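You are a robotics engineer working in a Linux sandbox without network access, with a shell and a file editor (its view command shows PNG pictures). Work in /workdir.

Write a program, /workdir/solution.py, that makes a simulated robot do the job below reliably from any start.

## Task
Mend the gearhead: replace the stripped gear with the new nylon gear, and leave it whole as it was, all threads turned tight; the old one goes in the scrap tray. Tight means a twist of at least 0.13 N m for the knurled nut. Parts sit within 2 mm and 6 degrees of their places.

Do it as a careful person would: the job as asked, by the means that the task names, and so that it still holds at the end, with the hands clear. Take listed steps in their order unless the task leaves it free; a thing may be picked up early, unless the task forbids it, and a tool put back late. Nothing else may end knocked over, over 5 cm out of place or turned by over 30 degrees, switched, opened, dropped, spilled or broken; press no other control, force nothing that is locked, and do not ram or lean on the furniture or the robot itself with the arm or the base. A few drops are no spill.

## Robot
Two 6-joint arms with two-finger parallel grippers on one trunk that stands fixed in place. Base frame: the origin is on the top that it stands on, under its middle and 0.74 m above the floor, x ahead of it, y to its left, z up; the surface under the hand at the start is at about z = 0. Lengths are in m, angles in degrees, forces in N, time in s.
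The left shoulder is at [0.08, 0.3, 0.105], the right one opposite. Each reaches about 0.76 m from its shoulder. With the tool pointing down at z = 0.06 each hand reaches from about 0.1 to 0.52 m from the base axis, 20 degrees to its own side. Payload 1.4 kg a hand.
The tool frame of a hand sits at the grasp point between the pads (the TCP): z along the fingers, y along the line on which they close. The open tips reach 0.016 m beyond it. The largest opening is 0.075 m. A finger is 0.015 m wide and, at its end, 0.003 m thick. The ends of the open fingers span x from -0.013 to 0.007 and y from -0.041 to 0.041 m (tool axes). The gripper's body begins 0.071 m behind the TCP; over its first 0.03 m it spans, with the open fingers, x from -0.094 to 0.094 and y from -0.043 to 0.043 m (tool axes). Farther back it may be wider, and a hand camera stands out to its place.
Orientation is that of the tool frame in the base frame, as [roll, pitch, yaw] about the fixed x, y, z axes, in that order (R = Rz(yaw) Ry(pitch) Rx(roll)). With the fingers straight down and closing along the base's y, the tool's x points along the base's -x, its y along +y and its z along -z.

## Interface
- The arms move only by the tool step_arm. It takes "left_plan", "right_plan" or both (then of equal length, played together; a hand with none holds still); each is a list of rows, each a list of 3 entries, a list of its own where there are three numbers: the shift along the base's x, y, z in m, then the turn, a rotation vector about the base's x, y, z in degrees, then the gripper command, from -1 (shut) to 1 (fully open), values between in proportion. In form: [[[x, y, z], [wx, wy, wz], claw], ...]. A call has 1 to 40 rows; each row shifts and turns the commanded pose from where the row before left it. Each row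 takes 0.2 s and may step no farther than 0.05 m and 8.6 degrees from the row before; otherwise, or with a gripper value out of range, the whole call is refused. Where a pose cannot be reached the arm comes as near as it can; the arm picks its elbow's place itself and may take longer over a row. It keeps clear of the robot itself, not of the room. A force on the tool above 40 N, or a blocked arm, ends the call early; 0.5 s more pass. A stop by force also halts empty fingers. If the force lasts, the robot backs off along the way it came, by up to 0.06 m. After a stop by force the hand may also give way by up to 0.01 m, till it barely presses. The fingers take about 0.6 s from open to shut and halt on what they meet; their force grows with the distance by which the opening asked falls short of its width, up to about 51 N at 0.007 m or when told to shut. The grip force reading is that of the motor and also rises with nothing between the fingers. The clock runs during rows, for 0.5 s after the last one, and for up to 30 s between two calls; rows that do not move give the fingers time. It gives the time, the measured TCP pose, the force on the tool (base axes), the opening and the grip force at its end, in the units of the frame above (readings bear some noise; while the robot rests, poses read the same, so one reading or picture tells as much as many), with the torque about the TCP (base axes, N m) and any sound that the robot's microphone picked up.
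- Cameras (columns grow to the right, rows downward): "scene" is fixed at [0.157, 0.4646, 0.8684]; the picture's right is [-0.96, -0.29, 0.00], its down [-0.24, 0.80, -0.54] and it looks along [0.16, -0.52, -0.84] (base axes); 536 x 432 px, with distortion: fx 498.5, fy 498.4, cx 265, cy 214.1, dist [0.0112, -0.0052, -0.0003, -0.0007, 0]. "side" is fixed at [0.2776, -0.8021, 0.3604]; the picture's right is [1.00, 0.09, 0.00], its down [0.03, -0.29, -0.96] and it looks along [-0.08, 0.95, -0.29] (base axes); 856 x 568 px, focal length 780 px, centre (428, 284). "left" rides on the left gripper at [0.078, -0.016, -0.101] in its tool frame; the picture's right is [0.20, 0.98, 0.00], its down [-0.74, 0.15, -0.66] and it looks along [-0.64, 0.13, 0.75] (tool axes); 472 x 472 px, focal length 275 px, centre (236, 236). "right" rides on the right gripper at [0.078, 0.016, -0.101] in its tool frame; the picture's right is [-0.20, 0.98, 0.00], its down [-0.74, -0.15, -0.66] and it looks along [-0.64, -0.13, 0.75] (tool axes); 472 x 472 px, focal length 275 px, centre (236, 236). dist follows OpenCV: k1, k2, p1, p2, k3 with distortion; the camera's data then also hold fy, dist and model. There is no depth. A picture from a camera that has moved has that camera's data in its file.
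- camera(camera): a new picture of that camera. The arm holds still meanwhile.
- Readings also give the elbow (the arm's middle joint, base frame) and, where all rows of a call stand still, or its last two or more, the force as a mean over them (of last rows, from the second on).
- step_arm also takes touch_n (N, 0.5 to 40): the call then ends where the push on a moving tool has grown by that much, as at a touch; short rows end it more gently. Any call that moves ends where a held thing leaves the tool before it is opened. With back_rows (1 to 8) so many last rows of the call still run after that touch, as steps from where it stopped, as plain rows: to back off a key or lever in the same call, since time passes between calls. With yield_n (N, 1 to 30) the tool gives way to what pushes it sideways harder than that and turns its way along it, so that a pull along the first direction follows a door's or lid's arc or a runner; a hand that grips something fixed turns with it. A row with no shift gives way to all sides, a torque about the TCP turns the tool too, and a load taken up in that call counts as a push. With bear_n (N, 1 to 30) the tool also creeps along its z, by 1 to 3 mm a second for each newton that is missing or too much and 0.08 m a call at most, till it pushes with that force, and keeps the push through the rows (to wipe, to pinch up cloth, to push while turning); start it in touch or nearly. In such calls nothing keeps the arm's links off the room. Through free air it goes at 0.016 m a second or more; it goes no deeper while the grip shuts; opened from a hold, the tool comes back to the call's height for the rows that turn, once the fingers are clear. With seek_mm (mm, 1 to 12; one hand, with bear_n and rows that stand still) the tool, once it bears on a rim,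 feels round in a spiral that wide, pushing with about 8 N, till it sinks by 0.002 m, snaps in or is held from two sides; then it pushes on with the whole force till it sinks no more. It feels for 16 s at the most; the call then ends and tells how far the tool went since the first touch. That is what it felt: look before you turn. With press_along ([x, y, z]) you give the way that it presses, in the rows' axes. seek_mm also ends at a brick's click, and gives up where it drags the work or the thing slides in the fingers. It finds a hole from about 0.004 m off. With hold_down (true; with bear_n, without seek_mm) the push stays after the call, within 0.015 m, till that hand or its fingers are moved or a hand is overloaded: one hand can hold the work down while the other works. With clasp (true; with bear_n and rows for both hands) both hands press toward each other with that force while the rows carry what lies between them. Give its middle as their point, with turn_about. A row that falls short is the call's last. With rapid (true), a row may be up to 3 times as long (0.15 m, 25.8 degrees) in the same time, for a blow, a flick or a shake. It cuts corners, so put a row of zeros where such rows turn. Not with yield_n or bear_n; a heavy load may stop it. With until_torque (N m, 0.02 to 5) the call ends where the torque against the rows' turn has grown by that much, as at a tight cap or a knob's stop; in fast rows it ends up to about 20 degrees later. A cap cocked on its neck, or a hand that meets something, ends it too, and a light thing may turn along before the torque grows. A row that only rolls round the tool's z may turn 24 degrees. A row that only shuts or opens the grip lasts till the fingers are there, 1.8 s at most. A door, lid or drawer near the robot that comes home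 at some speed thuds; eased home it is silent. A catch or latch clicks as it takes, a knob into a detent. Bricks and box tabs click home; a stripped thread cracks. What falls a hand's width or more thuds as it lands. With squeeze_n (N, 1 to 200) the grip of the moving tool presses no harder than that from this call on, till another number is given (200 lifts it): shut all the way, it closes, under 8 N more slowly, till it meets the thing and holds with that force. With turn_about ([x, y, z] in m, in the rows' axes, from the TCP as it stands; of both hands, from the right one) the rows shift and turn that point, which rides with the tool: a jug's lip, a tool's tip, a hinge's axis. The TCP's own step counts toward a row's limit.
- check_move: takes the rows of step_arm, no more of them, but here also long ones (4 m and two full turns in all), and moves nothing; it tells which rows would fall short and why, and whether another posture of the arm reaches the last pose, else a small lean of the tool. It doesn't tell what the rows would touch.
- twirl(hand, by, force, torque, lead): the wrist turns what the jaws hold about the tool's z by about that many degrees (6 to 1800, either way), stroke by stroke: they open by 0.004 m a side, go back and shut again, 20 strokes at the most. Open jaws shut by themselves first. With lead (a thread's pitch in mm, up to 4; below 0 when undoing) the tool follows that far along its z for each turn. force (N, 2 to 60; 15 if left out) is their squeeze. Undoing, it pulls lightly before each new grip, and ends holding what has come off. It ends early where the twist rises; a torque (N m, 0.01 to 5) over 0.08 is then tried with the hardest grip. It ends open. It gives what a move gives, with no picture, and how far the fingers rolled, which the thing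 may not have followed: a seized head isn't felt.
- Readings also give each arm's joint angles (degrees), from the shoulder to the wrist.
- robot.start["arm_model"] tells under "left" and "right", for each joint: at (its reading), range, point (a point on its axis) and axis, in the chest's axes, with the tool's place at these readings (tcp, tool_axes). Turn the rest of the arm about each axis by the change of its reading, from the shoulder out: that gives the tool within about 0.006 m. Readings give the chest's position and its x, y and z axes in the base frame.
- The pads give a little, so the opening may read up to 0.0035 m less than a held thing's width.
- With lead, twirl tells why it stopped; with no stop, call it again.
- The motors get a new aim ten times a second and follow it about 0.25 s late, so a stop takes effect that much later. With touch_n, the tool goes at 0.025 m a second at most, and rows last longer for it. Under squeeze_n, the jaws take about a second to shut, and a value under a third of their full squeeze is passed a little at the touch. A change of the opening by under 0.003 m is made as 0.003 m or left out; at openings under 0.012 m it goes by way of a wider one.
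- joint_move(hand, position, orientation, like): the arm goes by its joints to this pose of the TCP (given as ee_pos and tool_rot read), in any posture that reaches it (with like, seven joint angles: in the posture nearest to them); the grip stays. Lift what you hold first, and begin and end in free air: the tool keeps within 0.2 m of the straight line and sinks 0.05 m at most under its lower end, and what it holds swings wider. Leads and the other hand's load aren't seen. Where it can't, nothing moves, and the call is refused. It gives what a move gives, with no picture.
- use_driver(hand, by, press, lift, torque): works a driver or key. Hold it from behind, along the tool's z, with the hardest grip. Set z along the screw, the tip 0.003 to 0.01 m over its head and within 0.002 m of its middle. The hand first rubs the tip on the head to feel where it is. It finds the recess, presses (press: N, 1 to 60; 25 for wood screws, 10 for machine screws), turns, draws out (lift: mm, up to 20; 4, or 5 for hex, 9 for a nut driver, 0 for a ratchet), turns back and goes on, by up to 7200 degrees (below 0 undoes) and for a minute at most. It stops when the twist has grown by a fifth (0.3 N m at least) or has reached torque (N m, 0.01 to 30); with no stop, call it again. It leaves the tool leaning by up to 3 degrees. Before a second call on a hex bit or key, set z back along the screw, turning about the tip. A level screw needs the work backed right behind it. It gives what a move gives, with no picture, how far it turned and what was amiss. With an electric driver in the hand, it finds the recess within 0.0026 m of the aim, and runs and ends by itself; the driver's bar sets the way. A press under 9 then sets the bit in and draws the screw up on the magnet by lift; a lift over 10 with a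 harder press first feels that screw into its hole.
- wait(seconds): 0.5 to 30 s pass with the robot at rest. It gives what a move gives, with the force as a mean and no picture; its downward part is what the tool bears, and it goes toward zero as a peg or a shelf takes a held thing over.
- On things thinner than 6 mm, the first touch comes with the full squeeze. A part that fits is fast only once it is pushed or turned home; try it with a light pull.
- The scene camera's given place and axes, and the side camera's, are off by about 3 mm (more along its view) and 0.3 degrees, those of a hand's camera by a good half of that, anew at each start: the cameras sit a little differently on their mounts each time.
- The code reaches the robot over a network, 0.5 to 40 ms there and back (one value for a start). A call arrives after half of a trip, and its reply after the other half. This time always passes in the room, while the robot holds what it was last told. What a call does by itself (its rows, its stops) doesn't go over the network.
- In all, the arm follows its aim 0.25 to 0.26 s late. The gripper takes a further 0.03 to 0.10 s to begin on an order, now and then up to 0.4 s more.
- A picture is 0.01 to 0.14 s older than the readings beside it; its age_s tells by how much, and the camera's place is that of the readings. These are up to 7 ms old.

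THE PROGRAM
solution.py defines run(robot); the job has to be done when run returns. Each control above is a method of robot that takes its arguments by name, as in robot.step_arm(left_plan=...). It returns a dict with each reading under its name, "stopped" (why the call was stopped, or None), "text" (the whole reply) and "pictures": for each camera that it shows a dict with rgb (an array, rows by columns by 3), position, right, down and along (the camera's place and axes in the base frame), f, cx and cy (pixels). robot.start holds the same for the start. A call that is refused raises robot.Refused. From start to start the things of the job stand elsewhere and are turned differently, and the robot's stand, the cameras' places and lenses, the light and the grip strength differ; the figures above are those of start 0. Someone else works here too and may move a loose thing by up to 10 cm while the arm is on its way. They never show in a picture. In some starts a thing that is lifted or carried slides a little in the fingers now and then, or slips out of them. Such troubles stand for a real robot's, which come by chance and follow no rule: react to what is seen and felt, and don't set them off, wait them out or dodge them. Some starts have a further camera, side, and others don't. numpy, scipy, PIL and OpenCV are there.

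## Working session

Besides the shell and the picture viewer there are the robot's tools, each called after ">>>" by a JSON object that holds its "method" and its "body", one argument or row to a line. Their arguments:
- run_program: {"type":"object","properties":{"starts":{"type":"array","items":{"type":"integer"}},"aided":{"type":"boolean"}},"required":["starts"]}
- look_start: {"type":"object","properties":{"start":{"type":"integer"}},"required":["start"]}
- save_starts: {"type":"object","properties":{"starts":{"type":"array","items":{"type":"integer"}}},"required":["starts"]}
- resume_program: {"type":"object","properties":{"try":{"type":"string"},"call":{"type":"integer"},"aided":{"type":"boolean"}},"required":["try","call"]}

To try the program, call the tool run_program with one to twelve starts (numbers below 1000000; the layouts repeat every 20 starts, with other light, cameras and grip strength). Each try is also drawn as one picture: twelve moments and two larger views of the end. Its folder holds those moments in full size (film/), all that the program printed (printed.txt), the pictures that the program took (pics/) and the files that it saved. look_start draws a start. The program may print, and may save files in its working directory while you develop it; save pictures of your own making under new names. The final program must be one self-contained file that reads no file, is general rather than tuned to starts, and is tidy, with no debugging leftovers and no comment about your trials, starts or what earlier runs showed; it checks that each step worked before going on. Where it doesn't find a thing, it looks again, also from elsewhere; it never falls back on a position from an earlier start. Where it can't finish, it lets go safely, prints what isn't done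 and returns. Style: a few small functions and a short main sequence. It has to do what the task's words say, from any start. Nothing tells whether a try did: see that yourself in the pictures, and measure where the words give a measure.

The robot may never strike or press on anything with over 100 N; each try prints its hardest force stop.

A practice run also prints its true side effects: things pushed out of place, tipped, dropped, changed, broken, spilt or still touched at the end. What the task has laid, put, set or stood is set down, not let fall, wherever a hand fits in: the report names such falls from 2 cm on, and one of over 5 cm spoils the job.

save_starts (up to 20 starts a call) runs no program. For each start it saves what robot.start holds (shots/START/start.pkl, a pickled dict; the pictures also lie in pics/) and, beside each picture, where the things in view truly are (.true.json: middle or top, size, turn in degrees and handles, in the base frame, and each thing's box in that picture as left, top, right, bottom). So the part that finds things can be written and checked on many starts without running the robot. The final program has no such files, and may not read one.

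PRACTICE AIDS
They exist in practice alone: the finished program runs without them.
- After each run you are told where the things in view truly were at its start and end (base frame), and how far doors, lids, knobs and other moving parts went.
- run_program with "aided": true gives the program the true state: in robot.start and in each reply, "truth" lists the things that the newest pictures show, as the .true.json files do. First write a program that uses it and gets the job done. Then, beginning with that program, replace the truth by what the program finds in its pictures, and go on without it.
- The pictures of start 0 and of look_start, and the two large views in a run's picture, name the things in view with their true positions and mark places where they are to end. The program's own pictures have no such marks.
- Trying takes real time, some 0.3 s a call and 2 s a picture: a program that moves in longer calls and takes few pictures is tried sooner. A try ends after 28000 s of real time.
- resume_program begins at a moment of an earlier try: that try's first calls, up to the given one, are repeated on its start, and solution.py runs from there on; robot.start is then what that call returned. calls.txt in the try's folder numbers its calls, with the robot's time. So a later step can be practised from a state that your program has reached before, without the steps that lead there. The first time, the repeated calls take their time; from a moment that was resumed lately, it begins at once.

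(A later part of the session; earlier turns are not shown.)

```bash
cd /workdir && ls dev runs | head -150 && wc -l solution.py dev/c*.py dev/c0_head.txt && cat dev/ev.sh dev/show.sh dev/final.sh dev/build.sh
```

```text
dev:
S1.pkl
__pycache__
build.sh
c0_head.txt
c1_geom.py
c2_arm.py
c3_model.py
c4_bench.py
c5_nut.py
c6_job.py
c7_main.py
cal1.py
cal2.py
cal3.py
cal4.py
cal5.py
cal6.py
cal7.py
d1.py
data_013_start20.pkl
data_013_start24.pkl
data_013_start26.pkl
data_013_start35.pkl
dd.py
devtools.py
e1.py
e2.py
e3.py
e4.py
e5.py
e6.py
e7.py
e8.py
ed.py
ev.sh
fake.py
final.sh
fing.pkl
fits.py
grp.pkl
inject.py
kin.py
lay.py
lib0.py
m1.py
m2.py
m3.py
mkcp.py
off.py
old
p1.py
p2.py
show.sh
slide.py
t1.py
t10.py
t11.py
t12.py
t2.py
t3.py
t4.py
t5.py
t6.py
t7.py
t8.py
t9.py
tw.py
tw2.py
tw3.py
vis0.py
weak.py
zoom.py

runs:
002_start0
003_start7
004_start1
004_start13
004_start16
004_start3
004_start4
004_start6
005_start7
006_start7
007_start7
008_start7
009_start7
010_start16
010_start2
010_start6
010_start7
011_start16
012_start16
013_start20
013_start24
013_start26
013_start35
014_start35
014_start41
014_start44
014_start45
014_start47
014_start50
014_start57
014_start58
018_start108
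018_start110
018_start112
018_start115
018_start118
018_start119
018_start124
018_start127
018_start129
018_start131
018_start146
018_start57
019_start0
019_start1
019_start12
019_start13
019_start16
019_start19
019_start2
019_start3
019_start4
019_start8
020_start200
020_start201
020_start202
021_start100
021_start101
021_start102
021_start103
021_start104
021_start105
021_start106
021_start107
021_start108
021_start109
021_start111
021_start129
022_start106
022_start111
022_start113
022_start114
022_start116
022_start117
022_start120
  1691 solution.py
   358 dev/c1_geom.py
   287 dev/c2_arm.py
   137 dev/c3_model.py
   163 dev/c4_bench.py
    88 dev/c5_nut.py
   609 dev/c6_job.py
    17 dev/c7_main.py
    61 dev/cal1.py
    60 dev/cal2.py
    16 dev/cal3.py
    20 dev/cal4.py
    82 dev/cal5.py
    28 dev/cal6.py
    22 dev/cal7.py
     5 dev/c0_head.txt
  3644 total
#!/bin/bash
# ev.sh run from-pattern : the events after a pattern
awk -v p="$2" '/^[0-9]+ /{n=$1} $0~p{f=1} f&&/MISHAP|TROUBLE|LIES|pinch|hunt|@@@|===== |# spot|# take|# set down|# (cover|output gear|nut|new gear|stripped gear) share|stopped in|out of reach|truth:.*('"${3:-xxx}"')/{print n": "$0}' /workdir/runs/$1/log.txt | sed -E 's/knurled //g; s/ +/ /g; s/\[ /[/g' | cut -c1-${W:-190}
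#!/bin/bash
# show.sh run [from [to]] : compact log
awk -v a=${2:-0} -v b=${3:-99999} '/^[0-9]+ /{n=$1} n>=a&&n<=b' /workdir/runs/$1/log.txt | sed -E 's/knurled //g; s/ +/ /g; s/\[ /[/g; s/stopped in row.*//; s/gearhead //g' | cut -c1-${W:-170}
#!/bin/bash
# final.sh : concatenates the parts without the development hooks
cd /workdir/dev
cat c0_head.txt c[1-9]_*.py | grep -v '^ *note(' > ../solution.py
python3 -m py_compile ../solution.py && rm -rf ../__pycache__
#!/bin/bash
# build.sh main.py : concatenates the parts with the development hooks
cd /workdir/dev
( echo "import sys; sys.path.insert(0,'/workdir/dev')"; echo "from devtools import *"; cat c[0-9]_*.py; cat "$1" ) > ../solution.py
python3 -m py_compile ../solution.py && rm -rf ../__pycache__
```

```bash
cd /workdir && cat dev/c0_head.txt dev/c1_*.py dev/c2_*.py
```

```text
"""Mends the gearhead: takes it apart, scraps the stripped gear, fits the new one and closes it again.

The fixed cameras find the things. The hands' cameras measure each grasp and each seat against the
gearhead's own edges, which also tells how far the soft arms lie from their readings.
"""
import itertools

import cv2
import numpy as np
from scipy.spatial.transform import Rotation

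MM = 0.001
DEG = np.pi / 180


class Trouble(Exception):
    """A step that did not work out."""


class Mishap(Trouble):
    """A step that went wrong in such a way that it may be tried again."""


# ---------------------------------------------------------------- poses

def turn(vector):
    return cv2.Rodrigues(np.array(vector, float))[0]


def pose(place=(0, 0, 0), axes=None):
    T = np.eye(4)
    T[:3, 3] = place
    if axes is not None:
        T[:3, :3] = axes
    return T


def level(place, yaw=0.0):
    return pose(place, turn([0, 0, yaw]))


def spun(yaw):
    return level((0, 0, 0), yaw)


def down(place, yaw):
    """Tool pose with the fingers straight down and the camera looking toward yaw."""
    return level(place, yaw) @ np.diag([-1.0, 1, -1, 1])


def heading(T):
    """The yaw of a level pose or of a tool that points down."""
    return np.arctan2(*T[1::-1, 0] * np.sign(T[2, 2]))


def nudge(T, step):
    """T shifted by step[:3] and turned about its own origin by step[3:]."""
    return pose(T[:3, 3] + step[:3], turn(step[3:6]) @ T[:3, :3])


def gap(to, start):
    """The step that nudges start onto to."""
    spin = Rotation.from_matrix(to[:3, :3] @ start[:3, :3].T).as_rotvec()
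    return np.r_[to[:3, 3] - start[:3, 3], spin]


def raised(T, height):
    return pose([0, 0, height]) @ T


def at_height(T, z):
    return raised(T, z - T[2, 3])


def apply(T, points):
    return np.asarray(points) @ T[:3, :3].T + T[:3, 3]


def inverse(T):
    return np.linalg.inv(T)


def norm(vector):
    return float(np.linalg.norm(vector))


def wrap(angle, period=2 * np.pi):
    return (angle + period / 2) % period - period / 2


def steps(reach, step):
    return np.arange(-int(reach / step), int(reach / step) + 1) * step


def variants(T, shifts, yaws):
    """T shifted by each combination of shifts along x, y and z, and turned about its own z by each yaw."""
    steps = np.zeros((np.prod([len(shift) for shift in shifts]), 1, 4, 4))
    steps[:, 0, :3, 3] = np.stack(np.meshgrid(*shifts), -1).reshape(-1, 3)
    return (steps + [T @ spun(yaw) for yaw in yaws]).reshape(-1, 4, 4)


def first(pair):
    return pair[0]


def slopes(function, size, step=1e-5):
    """Derivatives at zero of a function of a vector, one column for each entry."""
    base = function(np.zeros(size))
    return np.stack([(function(e * step) - base) / step for e in np.eye(size)], -1)


def doubt(shift_mm, turn_deg):
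    """Covariance of a nudge."""
    return np.diag(np.r_[np.ones(3) * shift_mm * MM, np.ones(3) * turn_deg * DEG] ** 2)


# ---------------------------------------------------------------- outlines
# An outline is an array of pairs: a point on an edge and one a little further along it.
# Closed outlines run anticlockwise.

def line(a, b, step=3 * MM):
    a, b = np.array(a, float), np.array(b, float)
    count = max(2, int(norm(b - a) / step))
    share = (np.arange(count)[:, None] + [0.5, 0.51]) / count
    return a + share[..., None] * (b - a)


def path(corners, step=3 * MM):
    return np.concatenate([line(a, b, step) for a, b in zip(corners, corners[1:])])


def rectangle(x0, x1, y0, y1, z, step=3 * MM):
    return path([(x0, y0, z), (x1, y0, z), (x1, y1, z), (x0, y1, z), (x0, y0, z)], step)


def ring(centre, radius, z, count=16):
    angle = np.arange(count)[:, None] * 2 * np.pi / count + [0, 0.01]
    return np.stack([centre[0] + radius * np.cos(angle), centre[1] + radius * np.sin(angle),
                     np.full_like(angle, z)], -1)


def post(centre, radius, z0, z1, eye):
    """The two flanks of an upright cylinder, seen from eye."""
    aside = (eye[:2] - centre)[::-1] * [1, -1] * radius / norm(eye[:2] - centre)
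    return np.concatenate([line([*foot, z0], [*foot, z1], 6 * MM) for foot in (centre - aside, centre + aside)])


def teeth(count, z):
    """The flanks and gaps of a gear with a tooth toward x."""
    root, tip = (0.75 * count + np.array([-1.7, 1.35])) * MM
    tooth = np.concatenate([line((root, s * 1.44 * MM, z), (tip, s * 0.6 * MM, z)) for s in (-1, 1)])
    gaps = apply(spun(np.pi / count), ring((0, 0), root, z, count))
    return np.concatenate([gaps] + [apply(spun(k * 2 * np.pi / count), tooth) for k in range(count)])


def normals(pairs):
    along = pairs[..., 1, :2] - pairs[..., 0, :2]
    return along[..., ::-1] * [1, -1] / (np.linalg.norm(along, axis=-1, keepdims=True) + 1e-12)


def block(centre, half_x, half_y, z0, z1):
    x, y = centre[:2]
    return np.array([[x - half_x, y - half_y, z0], [x + half_x, y + half_y, z1]])


def box(*measures):
    return np.stack(np.meshgrid(*block(*measures).T), -1).reshape(-1, 3)


def drum(centre, radius, z0, z1):
    return np.vstack([ring(centre, radius, z, 14)[:, 0] for z in (z0, z1)])


class Shape:
    """A thing's edges, and the blocks that may hide them."""

    def __init__(self, edges, blocks=()):
        self.pairs = np.concatenate(edges)
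        self.blocks = np.reshape(blocks, (-1, 2, 3))

    def shown(self, eye):
        points = self.pairs[:, 0]
        reach = (self.blocks[None] - points[:, None, None]) / (eye - points + 1e-9)[:, None, None]
        enter, leave = reach.min(2).max(2), reach.max(2).min(2)
        return ~((leave > np.maximum(enter, 0) + 0.003) & (enter < 1)).any(1)


# ---------------------------------------------------------------- pictures

def sample(image, pixels):
    pixels = np.asarray(pixels, np.float32)
    return cv2.remap(image, pixels[..., 0], pixels[..., 1], cv2.INTER_LINEAR,
                     borderMode=cv2.BORDER_REPLICATE)


class View:
    """A picture with the pose of its camera."""

    def __init__(self, picture):
        self.rgb = picture["rgb"]
        self.image = cv2.GaussianBlur(self.rgb.astype(np.float32), (0, 0), 0.6)
        axes = np.transpose([picture["right"], picture["down"], picture["along"]])
        self.pose = pose(picture["position"], Rotation.from_matrix(axes).as_matrix())
        self.focal = np.array([picture["f"], picture.get("fy", picture["f"])])
        self.centre = np.array([picture["cx"], picture["cy"]]) - 0.5
        self.lens = picture.get("dist")
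        self.blocked = np.ones(self.rgb.shape[:2], np.float32)
        self.blocked[3:-3, 3:-3] = 0

    def project(self, points, camera=None):
        camera = self.pose if camera is None else camera
        local = (points - camera[:3, 3]) @ camera[:3, :3]
        flat = local[..., :2] / np.maximum(local[..., 2:], 1e-3)
        if self.lens is not None:
            k1, k2, p1, p2, k3 = self.lens
            r2 = np.minimum((flat ** 2).sum(-1, keepdims=True), 1)
            skew = 2 * (flat @ [p2, p1])[..., None]
            flat = flat * (1 + r2 * (k1 + r2 * (k2 + r2 * k3)) + skew) + r2 * [p2, p1]
        return flat * self.focal + self.centre

    def free(self, pixels):
        return sample(self.blocked, pixels[None])[0] < 0.5

    def without(self, hulls):
        """A copy in which the things inside these hulls are masked."""
        view = object.__new__(View)
        view.__dict__.update(self.__dict__, blocked=self.blocked.copy())
        for points in hulls:
            points = points[(points - self.pose[:3, 3]) @ self.pose[:3, 2] > 0.01]
            if len(points):
                outline = cv2.convexHull(np.int32(self.project(points).round()))
                cv2.fillPoly(view.blocked, [outline], 1)
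                cv2.polylines(view.blocked, [outline], True, 1, 3)
        return view

    def mask(self, colour):
        """Pixels of a colour, told by their hue and brightness against the green mat's."""
        light = np.log(cv2.GaussianBlur(self.image, (0, 0), 0.6) + 6)
        tone = np.dstack([light[..., [0, 2]] - light[..., [1]], light[..., 0]])
        mat = tone[(tone[..., :2].sum(2) < -0.27) & (tone[..., :2].max(2) < 0)]
        red, blue, bright = np.moveaxis(tone - (np.median(mat, 0) if len(mat) else [-0.23, -0.23, 4.7]), 2, 0)
        other = (red + blue > 0.17) | (np.abs(red - blue) > 0.15)
        return np.float32({"blue": (blue - red > 0.07) & (blue > 0.14), "red": red > 0.6, "other": other,
                           "pale": other & (bright > 0.2), "dark": other & (bright < 0.2)}[colour])

    def edges(self, pixels, across, span):
        """Offset to the best edge across each pixel, and its weight."""
        steps = np.arange(-span - 1, span + 1.01, 0.5)
        probes = pixels[:, None] + steps[:, None] * across[:, None]
        along = (across[:, ::-1] * [1, -1])[:, None]
        profile = sum(sample(self.image, probes + k * along) for k in (-1, 0, 1)) / 3
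        slope = np.linalg.norm(profile[:, 2:] - profile[:, :-2], axis=2)
        before, here, after, steps = slope[:, :-2], slope[:, 1:-1], slope[:, 2:], steps[2:-2]
        score = np.sqrt(here) * (here >= np.maximum(before, after)) * np.exp(-0.5 * (steps / span) ** 2)
        best = np.arange(len(pixels)), score.argmax(1)
        bend = np.minimum(before[best] - 2 * here[best] + after[best], -1e-6)
        offset = steps[best[1]] + 0.25 * (before[best] - after[best]) / bend
        # What is too bright for the camera looks larger than it is.
        glare = [sample(self.image, (pixels + (offset + side)[:, None] * across)[None])[0].min(1) > 246 for side in (-2, 2)]
        offset += 0.5 * (1.0 * glare[1] - glare[0])
        found = (score[best] > 0) & (here[best] > 5)
        return np.where(found, offset, 0), np.where(found, np.minimum(here[best] / 20, 1), 0)

    def agreement(self, outlines, blur):
        """How well each of some drawn outlines lies on edges of its own direction."""
        gx, gy = (cv2.Sobel(self.image, cv2.CV_32F, *order) / 8 for order in ((1, 0), (0, 1)))
        xx, xy, yy = (gx * gx).sum(2), (gx * gy).sum(2), (gy * gy).sum(2)
        field = np.dstack([xx - yy, 2 * xy]) * ((1 - self.blocked) / (xx + yy + 100))[..., None]
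        found = sample(cv2.GaussianBlur(field, (0, 0), blur), outlines[:, :, 0])
        nx, ny = np.moveaxis(normals(outlines), 2, 0)
        return (found[..., 0] * (nx * nx - ny * ny) + found[..., 1] * 2 * nx * ny).sum(1)

    def best_shift(self, pairs, reach):
        """The shift in pixels that lays a drawn outline best on the picture."""
        shifts = np.mgrid[-reach:reach + 1:2, -reach:reach + 1:2].reshape(2, -1).T
        return shifts[self.agreement(pairs + shifts[:, None, None], 2).argmax()] if len(pairs) else np.zeros(2)

    def measure(self, shape, guesses, spread, keep=5, spans=(2, 1.5, 1.5)):
        """The fit of a shape from the best of many guesses at its pose."""
        points = np.einsum("gij,pkj->gpki", guesses[:, :3, :3], shape.pairs, optimize=True)
        outlines = self.project(points + guesses[:, None, None, :3, 3])
        fits = []
        for T in guesses[np.argsort(-self.agreement(outlines, 0.6))[:keep]]:
            shown = shape.shown(apply(inverse(T), self.pose[:3, 3]))
            fit = Fit(self, lambda x: self.project(apply(nudge(T, x), shape.pairs)), lambda x: shown, spread, spans)
            fit.pose = nudge(T, fit.x)
            fits.append(fit)
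        return max(fits, key=lambda fit: fit.count * fit.share)

    def register(self, shape, frame, spread):
        """The fit of the camera's own pose to a shape that stands at frame."""
        points, axes = apply(frame, shape.pairs), self.pose[:3, :3]

        def draw(x):
            return self.project(points, nudge(self.pose, x))

        def shown(x):
            return shape.shown(apply(inverse(frame), self.pose[:3, 3] + x[:3]))

        fits = [Fit(self, draw, shown, spread, spans) for spans in ((3, 2, 1.5, 1.5), (7, 5, 3, 2, 1.5, 1.5))]
        for roll in np.arange(-6, 7, 2) * DEG if spread[3, 3] > DEG ** 2 else ():
            guess = np.r_[0, 0, 0, axes[:, 2] * roll]
            pairs = draw(guess)
            shift = self.best_shift(pairs[shown(guess) & self.free(pairs[:, 0])], 56) / self.focal
            guess[3:] += 0.85 * axes @ [shift[1], -shift[0], 0]
            fits.append(Fit(self, draw, shown, spread, (10, 8, 6, 4, 3, 2, 1.5, 1.5), guess))
        return max(fits, key=lambda fit: fit.count * fit.share)

    def search(self, kind, near, reach):
        """Where a thing of this kind fills a patch of its colour best: a score up to 1 and the pose."""
        steps = np.arange(-reach, reach, kind.margin * 0.7)
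        places = np.stack(np.meshgrid(steps, steps, [0]), -1).reshape(-1, 3) + near
        own, ground = (np.dstack([self.mask(colour), 1 - self.blocked])
                       for colour in (kind.colour, "other" if kind.round else kind.colour))
        core = np.linalg.norm(kind.rim[:, 0, :2], axis=1).min() - kind.margin

        def cover(points, layers=own):
            """The shares of points that are in sight, and of those that have the colour."""
            parts = np.array_split(self.project(points), len(points) // 30000 + 1)
            colour, sight = np.moveaxis(np.concatenate([sample(layers, part) for part in parts]), 2, 0)
            return sight.mean(1), (colour * sight).sum(1) / (sight.sum(1) + 0.01)

        places = places[cover(places[:, None] + ring((0, 0), core, kind.rim[0, 0, 2], 8)[:, 0])[1] > 0.5]
        best = 0, None
        for yaw in kind.yaws if len(places) else ():
            rim = apply(spun(yaw), kind.rim)
            edge, out = places[:, None] + rim[:, 0], np.pad(normals(rim), ((0, 0), (0, 1)))
            outside = edge + kind.margin * out
            outside[((self.pose[:3, 3] - edge) * out).sum(2) > 0, 2] = near[2]
            (seen, filled), (seen_round, spilt) = cover(edge - kind.margin * out), cover(outside, ground)
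            score = (filled - spilt) * np.minimum(np.minimum(seen, 1.3 * seen_round) / 0.6, 1)
            if score.max() > best[0]:
                best = score.max(), level(places[score > score.max() - 0.01][:9].mean(0), yaw)
        return best


class Fit:
    """Parameters that lay an outline on a picture's edges.

    draw(x) gives the outline in pixels, shown(x) the samples in sight, and
    spread is the covariance of x about zero before the picture is seen.
    """

    def __init__(self, view, draw, shown, spread, spans, guess=None):
        root = np.linalg.cholesky(spread)
        x = np.zeros(len(root)) if guess is None else np.array(guess, float)
        for span in spans:
            pairs = draw(x)
            pixels, across = pairs[:, 0], normals(pairs)
            offset, weight = view.edges(pixels, across, span)
            seen = shown(x) & view.free(pixels)
            J = slopes(lambda d: (draw(x + d)[:, 0] * across).sum(1), len(x), 1e-6) @ root
            step = np.zeros(len(x))
            for scale in np.array([0.8, 0.55, 0.4, 0.3, 0.25, 0.25]) * span:
                trust = 0.5 * seen * weight / (1 + ((offset - J @ step) / scale) ** 2) ** 2
                H = J.T @ (J * trust[:, None]) + np.eye(len(x))
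                step = np.linalg.solve(H, J.T @ (trust * offset) - np.linalg.solve(root, x))
            x = x + root @ step
        self.x, self.spread = x, root @ np.linalg.inv(H) @ root.T
        self.pixels, self.seen = pixels, seen
        self.hit = seen & (weight > 0) & (np.abs(offset - J @ step) < 0.7)
        self.count = int(self.hit.sum())
        self.share = self.count / max(seen.sum(), 1)


# ---------------------------------------------------------------- the arms

OPEN = 75 * MM
SLACK = 10 * MM
TIP = 16 * MM
TRAVEL = 0.125
FINGER = np.array([(6.31, 16.92, -34.01), (6.14, 7.54, -11.16), (6.09, 2.64, 16.28),
                   (5.18, 0.12, 16.40), (-6.34, -0.07, 15.44), (-33.6, 0.97, -15.68)]) * MM
JOINTS = [0, 1, 3, 4, 5, 6]
SHOULDER, PITCH, ROLL = 1, 3, 5
FOLDED = -20 * DEG
PLAY = np.array([0.125, 0, 0, 0.09, 0.08, 0.06]) * DEG
DRIFT = np.array([0.08, 0.06, 0.06, 0.12, 0.12, 0.2]) * DEG
CREEP = np.repeat([0.02, 0.06], 3)
UP = np.eye(6)[2]
STILL = "still"


class Chain:
    """The arm's geometry as its motors read it."""

    def __init__(self, start, side):
        model, chest = start["arm_model"][side], np.array(start["chest position"])
        self.zero = np.array(model["at"])[JOINTS] * DEG
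        self.limits = np.array(model["range"])[JOINTS] * DEG
        self.points = np.array(model["point"])[JOINTS] + chest
        self.axes = np.array(model["axis"])[JOINTS]
        self.tool = pose(model["tcp"] + chest, Rotation.from_matrix(np.transpose(model["tool_axes"])).as_matrix())

    def forward(self, angles):
        """The tool's pose and its derivatives by the joints."""
        T, axes, points = np.eye(4), [], []
        for axis, point, angle in zip(self.axes, self.points, angles - self.zero):
            axes.append(T[:3, :3] @ axis)
            points.append(apply(T, point))
            R = turn(axis * angle)
            T = T @ pose(point - R @ point, R)
        T = T @ self.tool
        return T, np.vstack([np.cross(axes, T[:3, 3] - points).T, np.transpose(axes)])

    def solve(self, T):
        """Joint angles for a tool pose that points about down; None if it is too far off."""
        bearing = np.arctan2(*(T[:3, 3] - self.points[0])[1::-1])
        angles = np.array([0, 15, 105, 60, 90, 0]) * DEG
        angles[[0, ROLL]] = [bearing, wrap(heading(T) - bearing)] * np.sign(self.axes[[0, ROLL], 2])
        for _ in range(40):
            now, J = self.forward(angles)
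            miss = gap(T, now)
            if np.abs(miss).max() < 2e-6:
                return angles
            step = np.linalg.solve(J.T @ J + 1e-6 * np.eye(6), J.T @ miss)
            angles = angles + step * min(1, 0.4 / np.abs(step).max())
        return None


class Arm:
    """One arm. It learns from its camera how far its true pose lies from its readings."""

    def __init__(self, robot, side):
        self.robot, self.side, self.reply = robot, side, robot.start
        self.chain = Chain(robot.start, side)
        self.foot = self.chain.points[0]
        self.base = ring(self.foot, 0.052, 0.16)[:, 0]
        self.aim, self.jaws, self.load, self.stops = self.reading(), OPEN, None, []
        self.angles = self.motors()
        # Errors of the six joints, of the arm's foot (shift, turn) and of the tool's place.
        self.error = np.zeros(15)
        self.spread = np.diag(np.repeat([0.015, 0.035, 0.014, 0.01, 0.0005], 3) ** 2)
        self.looked_at, self.fixes = self.angles, 0
        self.mount = inverse(self.aim) @ View(robot.start["pictures"][side]).pose

    def read(self, name):
        return self.reply[f"{self.side}_{name}"]

    def reading(self):
        return pose(self.read("ee_pos"), Rotation.from_euler("xyz", self.read("tool_rot"), True).as_matrix())

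    def motors(self):
        exact = self.chain.solve(self.reading())
        return np.array(self.read("joint angles"))[JOINTS] * DEG if exact is None else exact

    def within_play(self, angles):
        motors = self.motors()
        return np.clip(angles, motors - PLAY, motors + PLAY)

    def model(self, angles, error):
        T = self.chain.forward(angles + error[:6])[0] @ pose(error[12:])
        return nudge(pose(self.foot), error[6:12]) @ pose(-self.foot) @ T

    def pose(self):
        """Where the tool truly is."""
        return self.model(self.angles, self.error)

    def lag(self):
        """The step from the tool to where it is told to be."""
        return gap(self.aim, self.chain.forward(self.angles)[0])

    def miss(self, T):
        """The step from the tool to a true pose."""
        return gap(self.aim_for(T), self.chain.forward(self.angles)[0])

    def bearing(self, place):
        return np.arctan2(place[1] - self.foot[1], place[0] - self.foot[0])

    def roll(self, T):
        return wrap(heading(T) - self.bearing(T[:3, 3]))

    def facing(self, place, roll=0.0):
        return down(place, self.bearing(place) + roll)

    def angles_for(self, T):
        """The joint readings that put the tool truly at T, and how far the hand must lean out or the arm fold back."""
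        foot = nudge(pose(self.foot), self.error[6:12]) @ pose(-self.foot)
        axis, lean = turn([0, 0, self.bearing(T[:3, 3])]) @ [0, -1, 0], 0.0
        low, high = (self.chain.limits + [DEG, -DEG]).T
        for _ in range(12):
            angles = self.chain.solve(inverse(foot) @ nudge(T, np.r_[0, 0, 0, axis * lean]) @ pose(-self.error[12:]))
            if angles is not None:
                angles = angles - self.error[:6]
                if angles[PITCH] < high[PITCH]:
                    lean += max(0, FOLDED - angles[SHOULDER])
                    return (angles, lean) if (low < angles).all() and (angles < high).all() else (None, np.inf)
            lean += 8 * DEG if angles is None else 0.5 * (angles[PITCH] - high[PITCH]) + 0.2 * DEG
        return None, np.inf

    def lean(self, *poses):
        return max(self.angles_for(T)[1] for T in poses)

    def stops_near(self, T):
        """How often the hand was stopped at about this place and heading."""
        return sum(norm(gap(T, stop)[:2]) < 0.04 and abs(wrap(heading(T) - heading(stop))) < 40 * DEG for stop in self.stops)

    def aim_for(self, T):
        angles = self.angles_for(T)[0]
        if angles is None:
            raise Trouble(f"the {self.side} hand cannot reach {T[:3, 3].round(3)}")
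        return self.chain.forward(angles)[0]

    def play(self, rows, **options):
        """Runs rows, each a step of the aim and an opening of the jaws."""
        plan = [[step[:3].tolist(), (step[3:] / DEG).tolist(), float(np.clip(2 * jaws / OPEN - 1, -1, 1))]
                for step, jaws in rows]
        self.reply = self.robot.step_arm(**{f"{self.side}_plan": plan}, **options)
        self.angles = self.within_play(self.angles)
        for step, self.jaws in rows:
            self.aim = nudge(self.aim, step)
        stopped = self.reply["stopped"] or any("out of reach" in key for key in self.reply)
        if stopped:
            self.aim = self.reading()
        if self.load is not None and not self.holds(self.load.width):
            raise Mishap(f"the {self.load.name} has slipped from the fingers")
        if stopped:
            self.balk()

    def balk(self):
        self.stops.append(self.pose())
        raise Mishap(f"the {self.side} hand was stopped on its way")

    def holds(self, width):
        return abs(self.read("opening") - width) < 4 * MM

    def move(self, *items, lead=np.zeros(6), pace=0.045, spin=8.3 * DEG, **options):
        """Goes through items: true poses, which the aim passes by lead, openings of the jaws and STILL."""
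        rows, last, jaws = [], self.aim, self.jaws
        for item in items:
            if isinstance(item, np.ndarray):
                aim = nudge(self.aim_for(item), lead)
                whole, last = gap(aim, last), aim
                count = int(max(norm(whole[:3]) / pace, norm(whole[3:]) / spin)) + 1
                rows += [(whole / count, jaws)] * count
            else:
                jaws = jaws if item is STILL else item
                rows.append((np.zeros(6), jaws))
        for start in range(0, len(rows), 40):
            self.play(rows[start:start + 40], **options)

    def shift(self, step, rows=1):
        self.play([(np.asarray(step) / rows, self.jaws)] * rows)

    def settle(self, T, within=0.7 * MM, tries=4):
        """Creeps onto T against the friction of the joints. Tells whether it was there already."""
        for count in range(tries):
            miss = self.miss(T)
            if norm(miss[:3] * [1, 1, 0.4]) < within and norm(miss[3:]) < 0.8 * DEG:
                return count == 0
            self.shift(0.75 * np.clip(miss, -CREEP, CREEP))
        return False

    def sink(self, T, pace, push=0.011):
        """Creeps straight down to T. Where it meets something that bears the push, it eases off and tells so."""
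        lead = self.lag()
        while self.miss(T)[2] < -0.5 * MM:
            if self.lag()[2] < lead[2] - push:
                self.shift(0.7 * (lead - self.lag()))
                return False
            self.shift(0.6 * np.clip(self.miss(T), -CREEP / 8, CREEP / 8) * [1, 1, 0, 1, 1, 1] - pace * UP)
        return True

    def pull(self):
        """Pulls lightly upward. Tells whether what is held came along; if not, eases off again."""
        height = self.pose()[2, 3]
        self.shift(0.014 * UP, 2)
        note("pull", (self.pose()[2, 3] - height) * 1000)
        if self.pose()[2, 3] > height + 0.0025:
            return True
        self.shift(-0.014 * UP)
        return False

    def way(self, start, end, step=0.04, spin=7 * DEG):
        """Poses from start to end; the wrist rolls the way that its range allows."""
        rolls = [self.roll(start), self.roll(end)]
        tilts = [gap(T, down(T[:3, 3], heading(T))) for T in (start, end)]
        shift, swing = end[:3, 3] - start[:3, 3], wrap(self.bearing(end[:3, 3]) - self.bearing(start[:3, 3]))
        count = int(max(norm(shift) / step, abs(rolls[1] - rolls[0] + swing) / spin)) + 1
        return [nudge(self.facing(start[:3, 3] + s * shift, rolls[0] + s * (rolls[1] - rolls[0])),
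                      tilts[0] + s * (tilts[1] - tilts[0])) for s in np.arange(1, count + 1) / count]

    def travel(self, T, jaws=STILL):
        """Rises, sets the jaws, and goes at a safe height to the pose above T."""
        here = self.pose()
        above = down([*here[:2, 3], max(TRAVEL, here[2, 3])], heading(here))
        if self.load is None:
            self.swing(*self.way(here, above), jaws, *self.way(above, at_height(T, TRAVEL), 0.05, 20 * DEG))
        else:
            self.move(*self.way(here, above), jaws, *self.way(above, at_height(T, TRAVEL)))

    def swing(self, *items, **options):
        self.move(*items, pace=0.07, spin=25 * DEG, rapid=True, **options)

    def fingers(self, sign):
        return FINGER * [1, sign, 1] + [0, sign * self.read("opening") / 2, 0]

    def look(self):
        """A picture from the hand, with the gripper masked."""
        view = View(self.robot.camera(camera=self.side)["pictures"][self.side])
        for sign in (-1, 1):
            points = view.project(self.fingers(sign), self.mount)
            flanks = points[[-1, 0]] + 8 * (points[[-1, 0]] - points[[-2, 1]])
            outline = np.int32(np.vstack([points, flanks]))
            cv2.fillPoly(view.blocked, [outline], 1)
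            cv2.polylines(view.blocked, [outline], True, 1, 5)
        view.blocked[int(view.project(np.array([0, 0, -0.055]), self.mount)[1]):] = 1
        view.pose = self.pose() @ self.mount
        return view

    def find_mount(self):
        """Measures the camera's place on the hand from the open fingers."""
        view = View(self.robot.camera(camera=self.side)["pictures"][self.side])
        outline = np.concatenate([path(self.fingers(sign), 1.5 * MM) for sign in (-1, 1)])
        shift = view.best_shift(view.project(outline, self.mount), 12)
        guess = np.r_[-self.mount[:3, :2] @ (shift / view.focal) * 0.13, 0, 0, 0]
        fit = Fit(view, lambda x: view.project(outline, nudge(self.mount, x)), lambda x: True,
                  doubt(3, 0.12), (6, 4, 3, 2, 1.5, 1.5), guess)
        note("mount", view, fit)
        if fit.share > 0.7:
            self.mount = nudge(self.mount, fit.x)
        return fit.share > 0.7

    def locate(self, view, frame, shape):
        """Corrects the arm's errors from a picture of a known shape that stands at frame."""
        def camera(error):
            return self.model(self.angles, error) @ self.mount

        travel = np.minimum(np.abs(self.angles - self.looked_at) / (10 * DEG), 1)
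        drift = np.diag(np.r_[((0.3 + travel) * DRIFT) ** 2 + 0.6 * PLAY ** 2, np.zeros(9)])
        H = slopes(lambda d: gap(camera(self.error + d), view.pose), 15)
        spreads = [self.spread + drift, self.spread + 25 * drift]
        fits = [view.register(shape, frame, H @ spread @ H.T) for spread in spreads]
        jolted = int(fits[1].count > 1.15 * fits[0].count)
        spread, fit = spreads[jolted], fits[jolted]
        note("locate", view, fit, "JOLTED" * jolted, fits[1 - jolted].count)
        if fit.share < 0.55 or fit.count < 40:
            return False
        prior = H @ spread @ H.T
        gain = spread @ H.T @ np.linalg.inv(prior)
        error = self.error + gain @ fit.x
        for _ in range(3):
            error += gain @ gap(nudge(view.pose, fit.x), camera(error))
        # Most of a joint's correction is where it lies within its play.
        angles = self.within_play(self.angles + 0.7 * (error - self.error)[:6])
        error[:6] -= angles - self.angles
        self.error, self.spread = error, spread - gain @ (prior - fit.spread) @ gain.T
        self.angles = self.looked_at = angles
        self.fixes += 1
        return True
```

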